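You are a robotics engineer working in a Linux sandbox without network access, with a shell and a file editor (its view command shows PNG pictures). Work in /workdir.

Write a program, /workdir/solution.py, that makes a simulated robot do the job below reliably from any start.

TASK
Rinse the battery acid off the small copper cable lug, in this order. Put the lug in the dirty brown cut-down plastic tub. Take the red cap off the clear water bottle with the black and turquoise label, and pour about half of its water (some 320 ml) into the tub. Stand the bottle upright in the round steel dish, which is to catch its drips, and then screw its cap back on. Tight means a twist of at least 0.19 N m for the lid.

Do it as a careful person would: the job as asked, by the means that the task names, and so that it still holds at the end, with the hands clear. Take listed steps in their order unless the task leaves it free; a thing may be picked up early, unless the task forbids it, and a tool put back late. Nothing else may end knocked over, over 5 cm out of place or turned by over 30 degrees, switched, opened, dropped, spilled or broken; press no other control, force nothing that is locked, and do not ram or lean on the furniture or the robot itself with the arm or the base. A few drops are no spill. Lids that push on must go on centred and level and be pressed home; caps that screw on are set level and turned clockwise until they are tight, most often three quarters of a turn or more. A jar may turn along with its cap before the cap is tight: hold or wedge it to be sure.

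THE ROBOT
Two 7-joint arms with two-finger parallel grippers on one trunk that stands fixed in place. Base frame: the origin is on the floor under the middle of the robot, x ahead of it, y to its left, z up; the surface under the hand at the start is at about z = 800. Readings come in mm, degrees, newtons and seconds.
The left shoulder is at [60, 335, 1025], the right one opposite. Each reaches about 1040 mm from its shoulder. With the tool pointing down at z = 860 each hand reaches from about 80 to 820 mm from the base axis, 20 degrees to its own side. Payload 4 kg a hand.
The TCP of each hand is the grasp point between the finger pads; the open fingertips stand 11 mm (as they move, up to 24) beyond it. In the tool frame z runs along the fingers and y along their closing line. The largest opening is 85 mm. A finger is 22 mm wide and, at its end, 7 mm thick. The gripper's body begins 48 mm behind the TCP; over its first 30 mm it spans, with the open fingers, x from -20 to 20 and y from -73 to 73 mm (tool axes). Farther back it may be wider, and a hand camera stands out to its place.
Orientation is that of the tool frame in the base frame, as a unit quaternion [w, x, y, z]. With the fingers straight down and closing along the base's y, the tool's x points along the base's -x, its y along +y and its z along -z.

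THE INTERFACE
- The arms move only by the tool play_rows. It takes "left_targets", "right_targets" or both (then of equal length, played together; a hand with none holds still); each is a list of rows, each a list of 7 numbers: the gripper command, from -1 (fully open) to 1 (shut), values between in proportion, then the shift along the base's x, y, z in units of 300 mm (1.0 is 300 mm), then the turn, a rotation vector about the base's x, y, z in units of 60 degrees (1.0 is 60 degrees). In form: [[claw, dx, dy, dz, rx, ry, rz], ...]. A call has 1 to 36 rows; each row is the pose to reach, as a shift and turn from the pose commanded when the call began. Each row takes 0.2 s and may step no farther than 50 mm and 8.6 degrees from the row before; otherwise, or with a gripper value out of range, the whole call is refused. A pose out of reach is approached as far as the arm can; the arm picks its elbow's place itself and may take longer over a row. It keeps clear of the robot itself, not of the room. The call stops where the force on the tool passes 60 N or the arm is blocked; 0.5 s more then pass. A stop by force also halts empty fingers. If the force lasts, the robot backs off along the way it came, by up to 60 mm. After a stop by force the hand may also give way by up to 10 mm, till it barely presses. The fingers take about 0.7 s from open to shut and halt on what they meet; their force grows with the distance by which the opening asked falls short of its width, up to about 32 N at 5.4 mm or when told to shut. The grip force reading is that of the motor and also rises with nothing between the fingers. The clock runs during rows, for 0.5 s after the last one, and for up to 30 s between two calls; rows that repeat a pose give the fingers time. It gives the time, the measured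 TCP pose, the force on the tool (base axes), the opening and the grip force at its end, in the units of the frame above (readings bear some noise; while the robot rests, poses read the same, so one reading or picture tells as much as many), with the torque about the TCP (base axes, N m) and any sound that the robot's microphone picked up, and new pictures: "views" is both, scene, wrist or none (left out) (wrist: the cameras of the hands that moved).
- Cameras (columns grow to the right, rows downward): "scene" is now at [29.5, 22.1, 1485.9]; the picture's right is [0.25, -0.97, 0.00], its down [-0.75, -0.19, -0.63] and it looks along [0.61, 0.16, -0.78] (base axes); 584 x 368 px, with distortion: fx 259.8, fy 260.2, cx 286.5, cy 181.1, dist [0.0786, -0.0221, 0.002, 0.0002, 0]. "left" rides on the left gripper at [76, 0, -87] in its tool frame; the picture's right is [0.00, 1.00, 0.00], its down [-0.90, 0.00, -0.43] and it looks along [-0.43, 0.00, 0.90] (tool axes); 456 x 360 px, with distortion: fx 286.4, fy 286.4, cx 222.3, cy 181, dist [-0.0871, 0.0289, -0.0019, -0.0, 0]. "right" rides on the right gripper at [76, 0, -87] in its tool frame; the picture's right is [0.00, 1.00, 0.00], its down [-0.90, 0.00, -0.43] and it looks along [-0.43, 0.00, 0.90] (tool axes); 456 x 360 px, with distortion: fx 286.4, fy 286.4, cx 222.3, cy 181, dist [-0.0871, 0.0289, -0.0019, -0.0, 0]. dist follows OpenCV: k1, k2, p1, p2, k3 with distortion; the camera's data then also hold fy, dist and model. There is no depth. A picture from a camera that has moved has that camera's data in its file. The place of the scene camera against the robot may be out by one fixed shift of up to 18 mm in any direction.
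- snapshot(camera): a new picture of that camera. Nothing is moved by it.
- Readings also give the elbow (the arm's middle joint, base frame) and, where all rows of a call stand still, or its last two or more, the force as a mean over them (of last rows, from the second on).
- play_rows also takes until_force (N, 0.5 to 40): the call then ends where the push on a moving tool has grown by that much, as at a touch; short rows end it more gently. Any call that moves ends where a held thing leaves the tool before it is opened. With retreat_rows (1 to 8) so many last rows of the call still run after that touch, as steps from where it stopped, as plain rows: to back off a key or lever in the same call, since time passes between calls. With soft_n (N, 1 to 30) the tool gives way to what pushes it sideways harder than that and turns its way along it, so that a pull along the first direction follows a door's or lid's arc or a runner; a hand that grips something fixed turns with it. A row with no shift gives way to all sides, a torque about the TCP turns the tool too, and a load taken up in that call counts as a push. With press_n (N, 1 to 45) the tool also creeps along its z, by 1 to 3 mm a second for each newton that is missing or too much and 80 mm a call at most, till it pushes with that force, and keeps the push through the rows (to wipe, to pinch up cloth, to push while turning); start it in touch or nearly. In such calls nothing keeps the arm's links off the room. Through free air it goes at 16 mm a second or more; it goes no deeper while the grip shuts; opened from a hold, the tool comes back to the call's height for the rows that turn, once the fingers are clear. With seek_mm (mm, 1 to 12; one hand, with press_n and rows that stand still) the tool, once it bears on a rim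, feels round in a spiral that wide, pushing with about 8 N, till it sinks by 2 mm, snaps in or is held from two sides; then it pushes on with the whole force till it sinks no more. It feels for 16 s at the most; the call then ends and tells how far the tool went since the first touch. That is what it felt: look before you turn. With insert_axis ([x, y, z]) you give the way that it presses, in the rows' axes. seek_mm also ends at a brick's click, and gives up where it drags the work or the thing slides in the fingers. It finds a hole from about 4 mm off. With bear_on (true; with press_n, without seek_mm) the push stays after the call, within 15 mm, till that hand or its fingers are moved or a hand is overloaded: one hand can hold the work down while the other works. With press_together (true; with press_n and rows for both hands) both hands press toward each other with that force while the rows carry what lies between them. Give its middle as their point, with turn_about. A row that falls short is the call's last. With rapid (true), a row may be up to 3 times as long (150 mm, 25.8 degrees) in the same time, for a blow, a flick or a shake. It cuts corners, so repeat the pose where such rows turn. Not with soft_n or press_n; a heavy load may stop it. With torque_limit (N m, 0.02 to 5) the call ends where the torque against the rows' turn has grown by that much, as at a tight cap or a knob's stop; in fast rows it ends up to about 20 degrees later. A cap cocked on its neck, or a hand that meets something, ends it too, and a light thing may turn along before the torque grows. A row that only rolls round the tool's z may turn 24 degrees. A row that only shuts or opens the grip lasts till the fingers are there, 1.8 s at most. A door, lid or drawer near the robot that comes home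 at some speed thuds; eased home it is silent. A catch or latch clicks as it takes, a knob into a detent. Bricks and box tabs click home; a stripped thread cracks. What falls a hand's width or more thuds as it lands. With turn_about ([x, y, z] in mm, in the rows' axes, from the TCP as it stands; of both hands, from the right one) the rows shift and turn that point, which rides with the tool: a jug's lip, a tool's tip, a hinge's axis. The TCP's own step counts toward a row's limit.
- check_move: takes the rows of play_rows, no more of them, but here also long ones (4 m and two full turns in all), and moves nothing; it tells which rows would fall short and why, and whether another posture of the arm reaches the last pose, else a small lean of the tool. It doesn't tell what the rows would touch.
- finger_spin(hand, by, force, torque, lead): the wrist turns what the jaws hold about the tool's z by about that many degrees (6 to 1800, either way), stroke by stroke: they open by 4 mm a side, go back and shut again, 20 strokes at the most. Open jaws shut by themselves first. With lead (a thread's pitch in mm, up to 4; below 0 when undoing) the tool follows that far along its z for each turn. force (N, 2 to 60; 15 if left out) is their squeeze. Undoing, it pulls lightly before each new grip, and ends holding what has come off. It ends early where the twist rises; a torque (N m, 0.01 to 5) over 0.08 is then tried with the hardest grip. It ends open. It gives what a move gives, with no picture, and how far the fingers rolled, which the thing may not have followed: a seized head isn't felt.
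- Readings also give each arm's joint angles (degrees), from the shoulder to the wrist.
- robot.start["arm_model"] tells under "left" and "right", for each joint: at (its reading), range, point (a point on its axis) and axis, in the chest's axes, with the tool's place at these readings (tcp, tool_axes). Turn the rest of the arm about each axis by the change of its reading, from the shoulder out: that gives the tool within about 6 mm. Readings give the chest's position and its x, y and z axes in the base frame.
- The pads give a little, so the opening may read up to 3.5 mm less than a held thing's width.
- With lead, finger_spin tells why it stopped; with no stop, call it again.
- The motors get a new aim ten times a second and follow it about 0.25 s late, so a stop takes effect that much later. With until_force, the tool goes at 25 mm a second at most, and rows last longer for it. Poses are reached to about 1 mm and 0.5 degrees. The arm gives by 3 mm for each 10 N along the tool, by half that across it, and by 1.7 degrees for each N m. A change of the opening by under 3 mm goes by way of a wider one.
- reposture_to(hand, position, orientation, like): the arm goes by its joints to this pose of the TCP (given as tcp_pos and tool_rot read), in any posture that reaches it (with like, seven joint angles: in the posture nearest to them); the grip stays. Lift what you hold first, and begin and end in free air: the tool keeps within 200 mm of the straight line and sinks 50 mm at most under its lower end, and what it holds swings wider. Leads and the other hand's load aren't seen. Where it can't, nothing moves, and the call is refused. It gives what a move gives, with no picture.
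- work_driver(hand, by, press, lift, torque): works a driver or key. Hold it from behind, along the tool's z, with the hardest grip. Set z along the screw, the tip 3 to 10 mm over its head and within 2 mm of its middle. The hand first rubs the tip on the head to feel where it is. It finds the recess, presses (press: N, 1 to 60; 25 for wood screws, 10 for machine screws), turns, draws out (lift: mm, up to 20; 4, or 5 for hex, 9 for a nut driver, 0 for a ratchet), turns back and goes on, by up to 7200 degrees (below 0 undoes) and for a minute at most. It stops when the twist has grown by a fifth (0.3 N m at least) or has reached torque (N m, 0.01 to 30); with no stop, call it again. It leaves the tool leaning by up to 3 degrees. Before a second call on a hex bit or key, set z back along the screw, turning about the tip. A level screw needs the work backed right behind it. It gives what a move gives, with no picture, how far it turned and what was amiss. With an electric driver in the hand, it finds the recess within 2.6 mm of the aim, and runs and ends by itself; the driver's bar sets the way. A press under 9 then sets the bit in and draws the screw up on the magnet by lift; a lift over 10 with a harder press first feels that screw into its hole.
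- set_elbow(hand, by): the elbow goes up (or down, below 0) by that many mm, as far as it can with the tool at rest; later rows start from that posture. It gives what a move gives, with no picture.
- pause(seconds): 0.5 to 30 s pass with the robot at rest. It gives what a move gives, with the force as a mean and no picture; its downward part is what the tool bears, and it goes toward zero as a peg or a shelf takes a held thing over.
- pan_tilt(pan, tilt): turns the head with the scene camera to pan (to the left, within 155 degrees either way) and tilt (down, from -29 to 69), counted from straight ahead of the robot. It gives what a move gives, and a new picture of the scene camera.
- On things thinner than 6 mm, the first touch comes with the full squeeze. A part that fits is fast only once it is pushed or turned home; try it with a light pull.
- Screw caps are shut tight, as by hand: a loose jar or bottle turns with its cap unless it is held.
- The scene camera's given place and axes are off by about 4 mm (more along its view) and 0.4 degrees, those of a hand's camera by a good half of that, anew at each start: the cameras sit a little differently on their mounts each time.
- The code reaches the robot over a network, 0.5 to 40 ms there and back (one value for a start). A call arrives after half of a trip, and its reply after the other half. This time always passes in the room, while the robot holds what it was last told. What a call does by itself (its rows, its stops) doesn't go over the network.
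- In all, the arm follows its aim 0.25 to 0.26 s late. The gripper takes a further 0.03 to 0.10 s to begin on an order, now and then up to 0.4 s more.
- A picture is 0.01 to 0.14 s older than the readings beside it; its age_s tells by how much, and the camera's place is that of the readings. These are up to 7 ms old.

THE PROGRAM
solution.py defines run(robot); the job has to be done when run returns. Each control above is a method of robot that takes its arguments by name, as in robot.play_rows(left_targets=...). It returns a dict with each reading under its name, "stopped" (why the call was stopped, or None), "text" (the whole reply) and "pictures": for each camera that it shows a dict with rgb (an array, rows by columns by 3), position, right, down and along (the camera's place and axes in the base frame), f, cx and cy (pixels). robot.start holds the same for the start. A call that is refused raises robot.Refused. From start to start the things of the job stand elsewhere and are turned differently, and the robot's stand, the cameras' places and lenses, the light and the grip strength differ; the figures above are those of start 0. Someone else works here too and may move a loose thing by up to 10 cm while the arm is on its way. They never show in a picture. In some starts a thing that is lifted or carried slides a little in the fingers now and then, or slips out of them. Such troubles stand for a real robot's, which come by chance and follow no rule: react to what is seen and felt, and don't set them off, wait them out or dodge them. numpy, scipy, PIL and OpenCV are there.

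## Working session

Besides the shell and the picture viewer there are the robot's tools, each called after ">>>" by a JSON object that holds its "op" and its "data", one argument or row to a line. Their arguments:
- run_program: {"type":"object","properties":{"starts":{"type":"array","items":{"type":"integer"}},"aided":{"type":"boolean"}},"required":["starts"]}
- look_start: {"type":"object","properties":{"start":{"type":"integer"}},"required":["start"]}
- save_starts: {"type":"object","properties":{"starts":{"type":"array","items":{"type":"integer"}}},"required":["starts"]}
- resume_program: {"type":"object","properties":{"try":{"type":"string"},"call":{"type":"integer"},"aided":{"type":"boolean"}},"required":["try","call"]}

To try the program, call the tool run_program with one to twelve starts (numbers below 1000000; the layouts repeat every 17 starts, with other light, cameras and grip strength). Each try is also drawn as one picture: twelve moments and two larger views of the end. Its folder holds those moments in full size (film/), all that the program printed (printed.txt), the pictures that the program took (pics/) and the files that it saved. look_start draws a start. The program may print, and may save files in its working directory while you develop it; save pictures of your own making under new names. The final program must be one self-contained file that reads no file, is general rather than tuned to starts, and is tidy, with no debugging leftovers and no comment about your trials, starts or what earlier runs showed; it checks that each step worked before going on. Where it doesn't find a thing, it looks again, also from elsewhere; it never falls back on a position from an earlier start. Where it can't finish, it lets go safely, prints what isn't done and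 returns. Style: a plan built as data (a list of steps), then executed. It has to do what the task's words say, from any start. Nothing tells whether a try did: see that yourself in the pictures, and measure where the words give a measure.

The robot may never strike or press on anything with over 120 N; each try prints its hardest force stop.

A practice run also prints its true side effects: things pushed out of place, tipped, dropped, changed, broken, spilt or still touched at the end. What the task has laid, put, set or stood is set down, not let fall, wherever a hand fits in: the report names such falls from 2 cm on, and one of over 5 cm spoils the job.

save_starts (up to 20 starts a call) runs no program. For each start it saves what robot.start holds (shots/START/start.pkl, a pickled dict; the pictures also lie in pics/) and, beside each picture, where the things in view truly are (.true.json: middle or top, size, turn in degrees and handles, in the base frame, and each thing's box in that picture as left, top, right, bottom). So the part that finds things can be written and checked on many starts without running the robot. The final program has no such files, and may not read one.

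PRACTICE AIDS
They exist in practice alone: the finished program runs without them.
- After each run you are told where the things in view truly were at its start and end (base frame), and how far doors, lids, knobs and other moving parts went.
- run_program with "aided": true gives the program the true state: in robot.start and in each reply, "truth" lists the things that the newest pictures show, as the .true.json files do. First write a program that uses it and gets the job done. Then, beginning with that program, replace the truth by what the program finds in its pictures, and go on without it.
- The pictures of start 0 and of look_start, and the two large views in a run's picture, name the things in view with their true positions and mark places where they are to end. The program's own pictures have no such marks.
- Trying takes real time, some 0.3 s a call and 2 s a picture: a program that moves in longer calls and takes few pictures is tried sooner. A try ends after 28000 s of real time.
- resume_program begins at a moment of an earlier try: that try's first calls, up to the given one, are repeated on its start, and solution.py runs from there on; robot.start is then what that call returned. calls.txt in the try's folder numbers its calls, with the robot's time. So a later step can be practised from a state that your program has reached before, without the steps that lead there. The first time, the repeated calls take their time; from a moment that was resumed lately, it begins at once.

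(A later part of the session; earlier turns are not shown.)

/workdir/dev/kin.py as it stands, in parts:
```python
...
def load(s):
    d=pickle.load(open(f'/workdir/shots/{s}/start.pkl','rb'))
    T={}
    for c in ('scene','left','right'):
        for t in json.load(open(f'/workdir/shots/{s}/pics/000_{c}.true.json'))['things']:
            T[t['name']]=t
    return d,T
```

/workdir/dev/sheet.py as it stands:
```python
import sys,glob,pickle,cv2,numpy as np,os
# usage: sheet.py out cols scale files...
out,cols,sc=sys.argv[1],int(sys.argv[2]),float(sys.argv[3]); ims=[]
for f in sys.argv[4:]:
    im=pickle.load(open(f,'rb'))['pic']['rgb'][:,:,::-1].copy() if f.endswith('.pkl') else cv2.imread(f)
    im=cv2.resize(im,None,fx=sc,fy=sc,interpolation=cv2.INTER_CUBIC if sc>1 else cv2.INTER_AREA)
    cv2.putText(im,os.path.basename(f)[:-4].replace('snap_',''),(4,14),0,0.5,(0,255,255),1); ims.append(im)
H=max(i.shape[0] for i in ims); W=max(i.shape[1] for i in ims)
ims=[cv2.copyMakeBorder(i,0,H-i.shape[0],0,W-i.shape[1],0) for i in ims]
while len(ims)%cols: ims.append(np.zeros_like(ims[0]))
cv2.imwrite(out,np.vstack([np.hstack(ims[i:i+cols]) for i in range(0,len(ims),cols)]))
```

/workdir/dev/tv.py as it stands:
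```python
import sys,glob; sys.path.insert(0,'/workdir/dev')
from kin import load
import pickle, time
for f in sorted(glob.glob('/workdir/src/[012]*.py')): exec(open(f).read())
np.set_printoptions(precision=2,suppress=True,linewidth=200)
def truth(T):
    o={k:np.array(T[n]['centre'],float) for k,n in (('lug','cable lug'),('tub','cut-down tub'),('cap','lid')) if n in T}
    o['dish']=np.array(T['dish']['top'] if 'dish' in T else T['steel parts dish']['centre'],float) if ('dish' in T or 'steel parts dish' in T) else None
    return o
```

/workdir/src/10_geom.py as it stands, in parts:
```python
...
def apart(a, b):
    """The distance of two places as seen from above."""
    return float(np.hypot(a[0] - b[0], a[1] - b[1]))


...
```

View /workdir/start0/pics/000_scene.png

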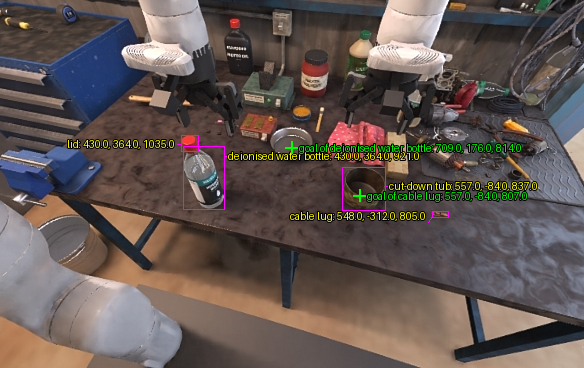

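```bash
cd /workdir; cut -c1-230 runs/005_start12/printed.txt; python3 dev/sheet.py view/a.png 4 1 runs/005_start12/snap_000* runs/005_start12/snap_001* runs/005_start12/snap_006* runs/005_start12/snap_007* runs/005_start12/snap_008* runs/005_start12/snap_009* runs/005_start12/snap_010* runs/005_start12/snap_011* runs/005_start12/snap_012* runs/005_start12/snap_013* runs/005_start12/snap_015* runs/005_start12/snap_019*
```

```text
off l t 44.6 p [ 515.2  211.2 1054.2] err [ 0.2  0.2 -0. ] [0.2 0.2 0.1] F [-0.3  0.6  0.1] T [ 0.03 -0.02 -0.03] w 34.4 g 41.9 q [ 30.  13.  -3.  98.  33.  61. -81.]
   truth lid {'centre': [513.0, 210.0, 1078.0], 'yaw': -61.0, 'tilt': 0, 'foot_top_z': [1066.0, 1089.0]}
over r t 52.0 p [677.5 278.8 984. ] err [ 2.5 -0.2 -1. ] [ 0.   0.  -0.2] F [ 0.8  0.1 -6.6] T [-0.02 -0.02  0.01] w 66.2 g 37.2 q [ 13.  66. -50.  70.  47.  -6.   3.]
stopped stopped in row 5 (right hand): the force on the tool changed by as much as was asked; the commanded pose now l
down r t 54.5 p [674.8 280.  920. ] err [0. 0. 0.] [0. 0. 0.] F [ 0.6  0.4 -2.9] T [ 0.11 -0.02  0.  ] w 66.2 g 37.6 q [ 15.  70. -45.  71.  46. -13.   4.]
w mean [0.0, 0.24, -3.3] [0.28, 0.04, 0.25] T [0.05, 0.01, -0.01] [0.01, 0.02, 0.01]
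   truth deionised water bottle {'centre': [675.0, 281.0, 935.0], 'yaw': -8.0, 'tilt': 0, 'foot_top_z': [814.0, 1057.0]}
   truth dish {'top': [675.0, 279.0, 814.0], 'yaw': 95.0}
mouth [ 676.62  281.47 1069.09]
aside l t 58.1 p [ 629.7  285.6 1116. ] err [-2.11  0.05  1.91] [-0. -0. -0.] F [ 0.7 -0.2  0.2] T [-0.03 -0.02 -0.02] w 34.4 g 41.7 q [ 0. 15. -5. 84.  1. 51.  0.]
above0 l t 59.8 p [ 675.7  280.5 1098. ] err [-0.92 -0.97  0.91] [-0.   0.1 -0. ] F [ 0.8  0.2 -0.5] T [ 0.01  0.03 -0.01] w 34.4 g 42.1 q [ 1. 21. -4. 78.  2. 51. -0.]
stopped stopped in row 12 (left hand): the force on the tool changed by as much as was asked; the commanded pose now l
touch l t 63.0 p [ 675.8  280.4 1068. ] err [0. 0. 0.] [0. 0. 0.] F [-0.1  0.  -0.2] T [-0.02 -0.01  0.01] w 34.4 g 42.2 q [ 1. 22. -4. 82.  2. 45. -1.]
   truth lid {'centre': [675.0, 280.0, 1052.0], 'yaw': -100.0, 'tilt': 0, 'foot_top_z': [1041.0, 1064.0]}
above2 l t 66.0 p [ 678.4  281.6 1097.1] err [-0.21  0.31  0.01] [ 0.  -0.  -0.1] F [-0.3  0.5 -0.4] T [-0.03 -0.02  0.  ] w 34.4 g 41.7 q [ 1. 22. -4. 78.  2. 51. -0.]
stopped stopped in row 7 (left hand): the force on the tool changed by as much as was asked; the commanded pose now li
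touch l t 67.9 p [ 679.3  282.2 1083.7] err [0. 0. 0.] [0. 0. 0.] F [ 0.2 -0.5 -0.1] T [0.   0.01 0.  ] w 34.4 g 41.8 q [ 1. 22. -4. 79.  2. 48. -0.]
   truth lid {'centre': [678.0, 282.0, 1068.0], 'yaw': -100.0, 'tilt': 0, 'foot_top_z': [1057.0, 1079.0]}
above3.5 l t 69.5 p [ 679.5  280.1 1098.2] err [-0.61 -1.05  1.11] [ 0.1 -0.   0. ] F [-0.3 -0.2  0.6] T [-0.02 -0.02 -0.01] w 34.4 g 41.7 q [ 1. 22. -4. 77.  2. 51. -0.]
stopped stopped in row 7 (left hand): the force on the tool changed by as much as was asked; the commanded pose now li
touch l t 71.5 p [ 679.6  280.  1083.6] err [0. 0. 0.] [0. 0. 0.] F [-0.3  0.8  0.6] T [0.01 0.03 0.  ] w 34.4 g 41.6 q [ 2. 22. -4. 79.  2. 48. -1.]
   truth lid {'centre': [679.0, 280.0, 1068.0], 'yaw': -100.0, 'tilt': 0, 'foot_top_z': [1057.0, 1079.0]}
   > the left tool went since the first touch: [-2.1, 2.0, -15.3]
stopped stopped in row 3 (left hand): it sank and bears again, or is held from two sides; the commanded pose is now th
seek l t 79.1 p [ 677.   281.8 1068.1] err [0. 0. 0.] [0. 0. 0.] F [ 0.4 -0.9 -0.5] T [-0.01 -0.04  0.02] w 34.4 g 41.4 q [ 0. 23. -5. 82.  1. 46.  0.]
   truth lid {'centre': [676.0, 282.0, 1053.0], 'yaw': -101.0, 'tilt': 1, 'foot_top_z': [1042.0, 1064.0]}
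   truth deionised water bottle {'centre': [675.0, 281.0, 936.0], 'yaw': -10.0, 'tilt': 1, 'foot_top_z': [814.0, 1058.0]}
above5 l t 80.7 p [ 682.4  281.7 1097.3] err [0.8  0.68 0.21] [ 0.1 -0.   0. ] F [1.1 0.3 0.7] T [-0.03  0.02  0.01] w 34.4 g 42.0 q [ 1. 23. -4. 76.  1. 52.  0.]
stopped stopped in row 7 (left hand): the force on the tool changed by as much as was asked; the commanded pose now li
touch l t 82.6 p [ 681.9  281.1 1083.5] err [0. 0. 0.] [0. 0. 0.] F [-0.2 -0.2  2. ] T [0.04 0.04 0.  ] w 34.4 g 42.1 q [ 1. 23. -4. 78.  1. 49.  0.]
   truth lid {'centre': [681.0, 281.0, 1068.0], 'yaw': -101.0, 'tilt': 0, 'foot_top_z': [1057.0, 1079.0]}
   > the left tool went since the first touch: [-4.4, 1.8, -15.2]
stopped stopped in row 3 (left hand): it sank and bears again, or is held from two sides; the commanded pose is now th
seek l t 93.8 p [ 677.2  282.8 1068.2] err [0. 0. 0.] [0. 0. 0.] F [-0.1 -1.   1.3] T [-0.06 -0.02  0.01] w 34.4 g 41.9 q [-0. 23. -5. 81.  0. 46.  1.]
   truth lid {'centre': [676.0, 283.0, 1053.0], 'yaw': -101.0, 'tilt': 1, 'foot_top_z': [1042.0, 1064.0]}
   truth deionised water bottle {'centre': [675.0, 281.0, 936.0], 'yaw': -10.0, 'tilt': 1, 'foot_top_z': [814.0, 1058.0]}
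   truth lid {'centre': [676.0, 282.0, 1053.0], 'yaw': -101.0, 'tilt': 1, 'foot_top_z': [1042.0, 1064.0]}
gripped l t 97.6 p [ 677.3  282.2 1068.2] err [ 0.1 -0.6  0. ] [0.2 0.1 0.1] F [-0.9 -0.3 -0.3] T [ 0.06  0.06 -0.03] w 34.3 g 41.6 q [ 27.  30.  19.  70.  16.  63. -57.]
stroke l t 101.1 p [ 677.   282.1 1067. ] err [-0.2 -0.7  0.1] [-0.8 -0.  -0.2] F [-0.9 -1.5 -0.2] T [-0.3   0.12  0.02] w 34.3 g 41.4 q [-21.  33. -23.  69. -14.  63.  58.]
   r t 101.1 p [674.7 281.3 919.4] err [-0.1  1.3 -0.6] [0.1 0.5 0.2] F [ 0.2  2.5 -3.8] T [ 0.05  0.12 -0.04] w 66.1 g 35.1 q [ 15.  70. -46.  70.  46. -13.   4.]
   truth lid {'centre': [676.0, 281.0, 1052.0], 'yaw': 169.0, 'tilt': 1, 'foot_top_z': [1040.0, 1063.0]}
gripped l t 106.2 p [ 677.8  283.2 1067. ] err [0.6 0.4 0.1] [ 0.2 -0.1  0. ] F [ 0.   0.  -0.1] T [0.02 0.   0.01] w 34.1 g 41.5 q [ 28.  30.  22.  71.  14.  62. -56.]
stroke l t 109.7 p [ 677.2  281.4 1065.8] err [ 0.  -1.4  0.2] [-0.8 -0.4 -0.2] F [ 0.3 -2.7  0.4] T [-0.3  -0.1   0.03] w 34.1 g 41.3 q [-20.  32. -21.  69. -15.  62.  59.]
   r t 109.7 p [674.8 281.3 919.1] err [ 0.   1.3 -0.9] [-0.2  0.2  0.1] F [-1.2  2.3 -5. ] T [-0.09 -0.02 -0.05] w 66.1 g 36.0 q [ 15.  70. -45.  70.  46. -13.   4.]
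   truth lid {'centre': [676.0, 281.0, 1051.0], 'yaw': 79.0, 'tilt': 0, 'foot_top_z': [1040.0, 1062.0]}
gripped l t 114.5 p [ 677.9  282.8 1066.2] err [0.7 0.  0.6] [ 0.3 -0.2  0.1] F [0.1 0.5 1.3] T [ 0.   -0.01  0.03] w 34.4 g 42.1 q [ 30.  31.  24.  71.  13.  62. -55.]
stopped stopped in row 15 (left hand): the torque grew by the amount asked; the commanded pose is now the measured one
stroke l t 118.1 p [ 677.7  280.3 1065.6] err [0. 0. 0.] [0. 0. 0.] F [ 0.2 -0.1  0.1] T [-0.01 -0.01 -0.23] w 34.4 g 41.9 q [-17.  30. -18.  73. -16.  59.  53.]
   r t 118.1 p [675.1 281.  919.2] err [ 0.3  1.  -0.8] [-0.2  0.2  0.1] F [ 0.2  0.3 -4.2] T [-0.02 -0.08  0.24] w 66.1 g 36.4 q [ 15.  70. -45.  71.  46. -13.   4.]
   truth lid {'centre': [675.0, 282.0, 1050.0], 'yaw': -4.0, 'tilt': 0, 'foot_top_z': [1039.0, 1061.0]}
   truth deionised water bottle {'centre': [675.0, 281.0, 936.0], 'yaw': -10.0, 'tilt': 0, 'foot_top_z': [814.0, 1057.0]}
more l t 119.2 p [ 677.9  281.8 1065.5] err [ 0.2  1.5 -0.1] [-0.3  0.1  1.4] F [ 0.8 -1.3  0.7] T [-0.02  0.03  0.37] w 34.4 g 41.7 q [-18.  30. -18.  72. -16.  60.  55.]
     R [-0.07 -0.04 -0.28]
more l t 120.4 p [ 677.1  280.7 1065.5] err [-0.6  0.4 -0.1] [-0.1 -0.2  1.5] F [ 1.9  0.1 -0.4] T [ 0.03 -0.06  0.34] w 34.4 g 41.5 q [-19.  31. -19.  70. -16.  61.  58.]
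     R [-0.01 -0.21 -0.35]
more l t 121.5 p [ 677.2  281.  1065.6] err [-0.5  0.7  0. ] [-0.2 -0.2  1.4] F [ 2.4 -1.8  1. ] T [-0.01 -0.19  0.35] w 34.4 g 41.7 q [-20.  32. -20.  69. -16.  64.  60.]
     R [-0.09 -0.13 -0.33]
more l t 122.6 p [ 678.7  280.4 1065.6] err [1.  0.1 0. ] [ 0.1 -0.1  1.9] F [ 2.3 -0.3 -0.4] T [-0.06  0.    0.71] w 34.4 g 41.9 q [-20.  34. -20.  67. -16.  66.  62.]
     R [-0.18 -0.24 -0.66]
more l t 123.7 p [ 678.3  280.  1065.5] err [ 0.6 -0.3 -0.1] [-0.1 -0.1  1.9] F [ 2.4 -0.8  2.4] T [-0.04  0.    0.63] w 33.9 g 41.8 q [-20.  35. -21.  65. -16.  67.  65.]
     R [-0.16 -0.27 -0.64]
   truth lid {'centre': [677.0, 282.0, 1050.0], 'yaw': -13.0, 'tilt': 1, 'foot_top_z': [1038.0, 1061.0]}
   truth deionised water bottle {'centre': [677.0, 281.0, 936.0], 'yaw': -11.0, 'tilt': 1, 'foot_top_z': [814.0, 1058.0]}
real 251.70762157440186
```

View /workdir/view/a.png

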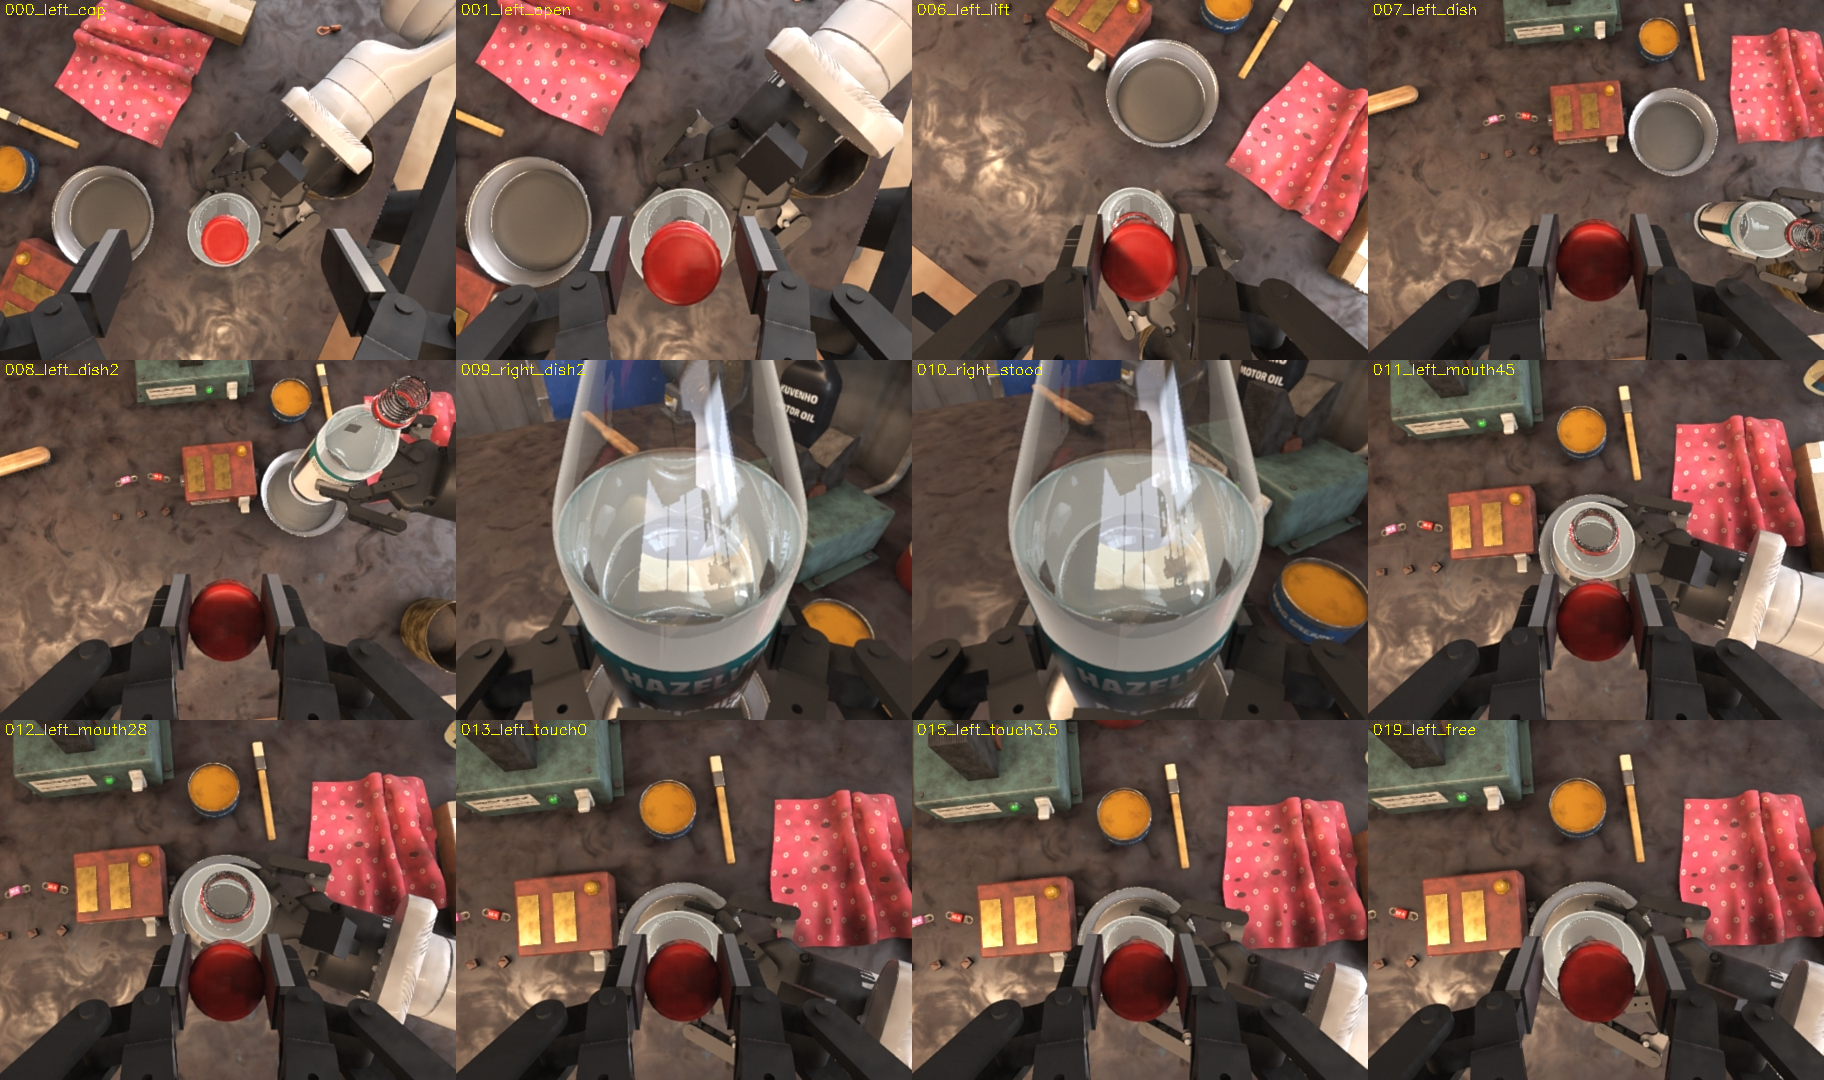

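```bash
cd /workdir; cat > /tmp/a.py <<'E'
exec(open('/workdir/dev/tv.py').read())
for s in range(17):
    d,T=load(s); t=truth(T)
    b=np.array(T['deionised water bottle']['centre'])
    print(s,'lug',t['lug'][:2],int(T['cable lug']['yaw']),'tub',t['tub'][:2],'bot',b[:2],'dish',None if t['dish'] is None else t['dish'][:2],'l-b %d t-b %d l-t %d'%(apart(t['lug'],b),apart(t['tub'],b),apart(t['lug'],t['tub'])), 'd-b %d d-t %d'%(apart(t['dish'],b),apart(t['dish'],t['tub'])) if t['dish'] is not None else '', np.round(d['left_tcp_pos']),np.round(d['right_tcp_pos']))
print(d['arm_model']['right']['range']); print(d.keys()); print(d['head pan, tilt'])
E
python3 /tmp/a.py; ls runs/004_start0/film; python3 dev/sheet.py view/a.png 3 1 runs/004_start0/film/*0[5-9]*.png runs/004_start0/film/*1[0-1]*.png
```

```text
0 lug [ 548. -312.] -95 tub [557. -84.] bot [430. 364.] dish [709. 176.] l-b 686 t-b 465 l-t 228 d-b 336 d-t 301 [ 378.  263. 1154.] [ 458.  -45. 1154.]
1 lug [ 524. -418.] 21 tub [ 494. -293.] bot [354.  43.] dish [628. 137.] l-b 491 t-b 364 l-t 128 d-b 289 d-t 450 [ 370.   68. 1203.] [ 366. -278. 1194.]
2 lug [ 407. -317.] 176 tub [427. -41.] bot [469. 171.] dish [712. 148.] l-b 491 t-b 216 l-t 276 d-b 244 d-t 341 [ 348.  142. 1199.] [ 423. -181. 1154.]
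3 lug [ 394. -347.] 164 tub [ 536. -115.] bot [523. 224.] dish [707. 138.] l-b 585 t-b 339 l-t 272 d-b 203 d-t 305 [ 337.  167. 1197.] [ 365.  -92. 1154.]
4 lug [ 430. -231.] -175 tub [485.  76.] bot [511. 273.] dish [740.  77.] l-b 510 t-b 198 l-t 311 d-b 301 d-t 255 [ 394.  238. 1154.] [ 367.  -83. 1154.]
5 lug [ 494. -170.] -37 tub [441.  47.] bot [382. 310.] dish [652. 138.] l-b 492 t-b 269 l-t 223 d-b 320 d-t 229 [ 325.  325. 1185.] [ 370.  -68. 1154.]
6 lug [ 469. -436.] -78 tub [ 518. -128.] bot [437. 363.] dish [655. 178.] l-b 799 t-b 497 l-t 311 d-b 285 d-t 335 [ 374.  267. 1154.] [ 367.  -83. 1154.]
7 lug [360. -52.] 112 tub [ 465. -331.] bot [448. 395.] dish [623.  40.] l-b 455 t-b 726 l-t 298 d-b 395 d-t 403 [ 334.  173. 1216.] [ 361. -107. 1154.]
8 lug [ 536. -330.] -74 tub [ 484. -203.] bot [478. 137.] dish [645.  92.] l-b 470 t-b 340 l-t 137 d-b 172 d-t 336 [ 362.  103. 1154.] [ 348. -142. 1222.]
9 lug [ 475. -437.] 112 tub [ 475. -130.] bot [491.  22.] dish [650.  32.] l-b 459 t-b 152 l-t 307 d-b 159 d-t 238 [ 372.   54. 1154.] [ 302. -223. 1224.]
10 lug [ 462. -367.] -41 tub [533.  68.] bot [427. 232.] dish [721. 177.] l-b 600 t-b 195 l-t 440 d-b 299 d-t 217 [ 382.  256. 1154.] [ 367.  -82. 1154.]
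11 lug [ 597. -409.] -49 tub [ 483. -102.] bot [451. 165.] dish [671. 226.] l-b 592 t-b 268 l-t 327 d-b 228 d-t 378 [ 405.  217. 1154.] [ 351. -137. 1154.]
12 lug [ 485. -149.] -148 tub [417.  70.] bot [515. 210.] dish [675. 279.] l-b 360 t-b 170 l-t 229 d-b 174 d-t 332 [ 390.  243. 1154.] [ 375.  -32. 1225.]
13 lug [502.  39.] 71 tub [ 577. -142.] bot [479. 337.] dish [652. 255.] l-b 298 t-b 488 l-t 195 d-b 191 d-t 404 [ 373.  269. 1208.] [ 457.  -48. 1154.]
14 lug [389.  57.] 42 tub [496. -33.] bot [372. 371.] dish [604. 228.] l-b 314 t-b 422 l-t 139 d-b 272 d-t 282 [ 395.  373. 1154.] [ 376.  -18. 1227.]
15 lug [593. -66.] -124 tub [490.  47.] bot [459. 225.] dish [708. 212.] l-b 320 t-b 180 l-t 152 d-b 249 d-t 273 [ 285.  246. 1242.] [ 459.  -26. 1154.]
16 lug [ 591. -279.] -172 tub [423. 149.] bot [547. 401.] dish [653. 138.] l-b 681 t-b 280 l-t 459 d-b 283 d-t 230 [ 362.  284. 1190.] [ 460.   -1. 1154.]
[[-175.0, 175.0], [-126.0, 126.0], [-175.0, 175.0], [2.0, 145.0], [-175.0, 175.0], [-117.0, 117.0], [-175.0, 175.0]]
dict_keys(['stopped', 'text', 'clock', 'left_tcp_pos', 'left_tool_rot', 'left_contact_force', 'left_wrist_torque', 'left_opening', 'left_grasp_force', 'left_joint angles', 'left_elbow', 'right_tcp_pos', 'right_tool_rot', 'right_contact_force', 'right_wrist_torque', 'right_opening', 'right_grasp_force', 'right_joint angles', 'right_elbow', 'chest position', 'chest axes', 'head pan, tilt', 'pictures', 'arm_model'])
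[18.3, 50.2]
00_0s.png
01_14s.png
02_32s.png
03_46s.png
04_59s.png
05_81s.png
06_91s.png
07_104s.png
08_116s.png
09_125s.png
10_149s.png
11_149s.png
```

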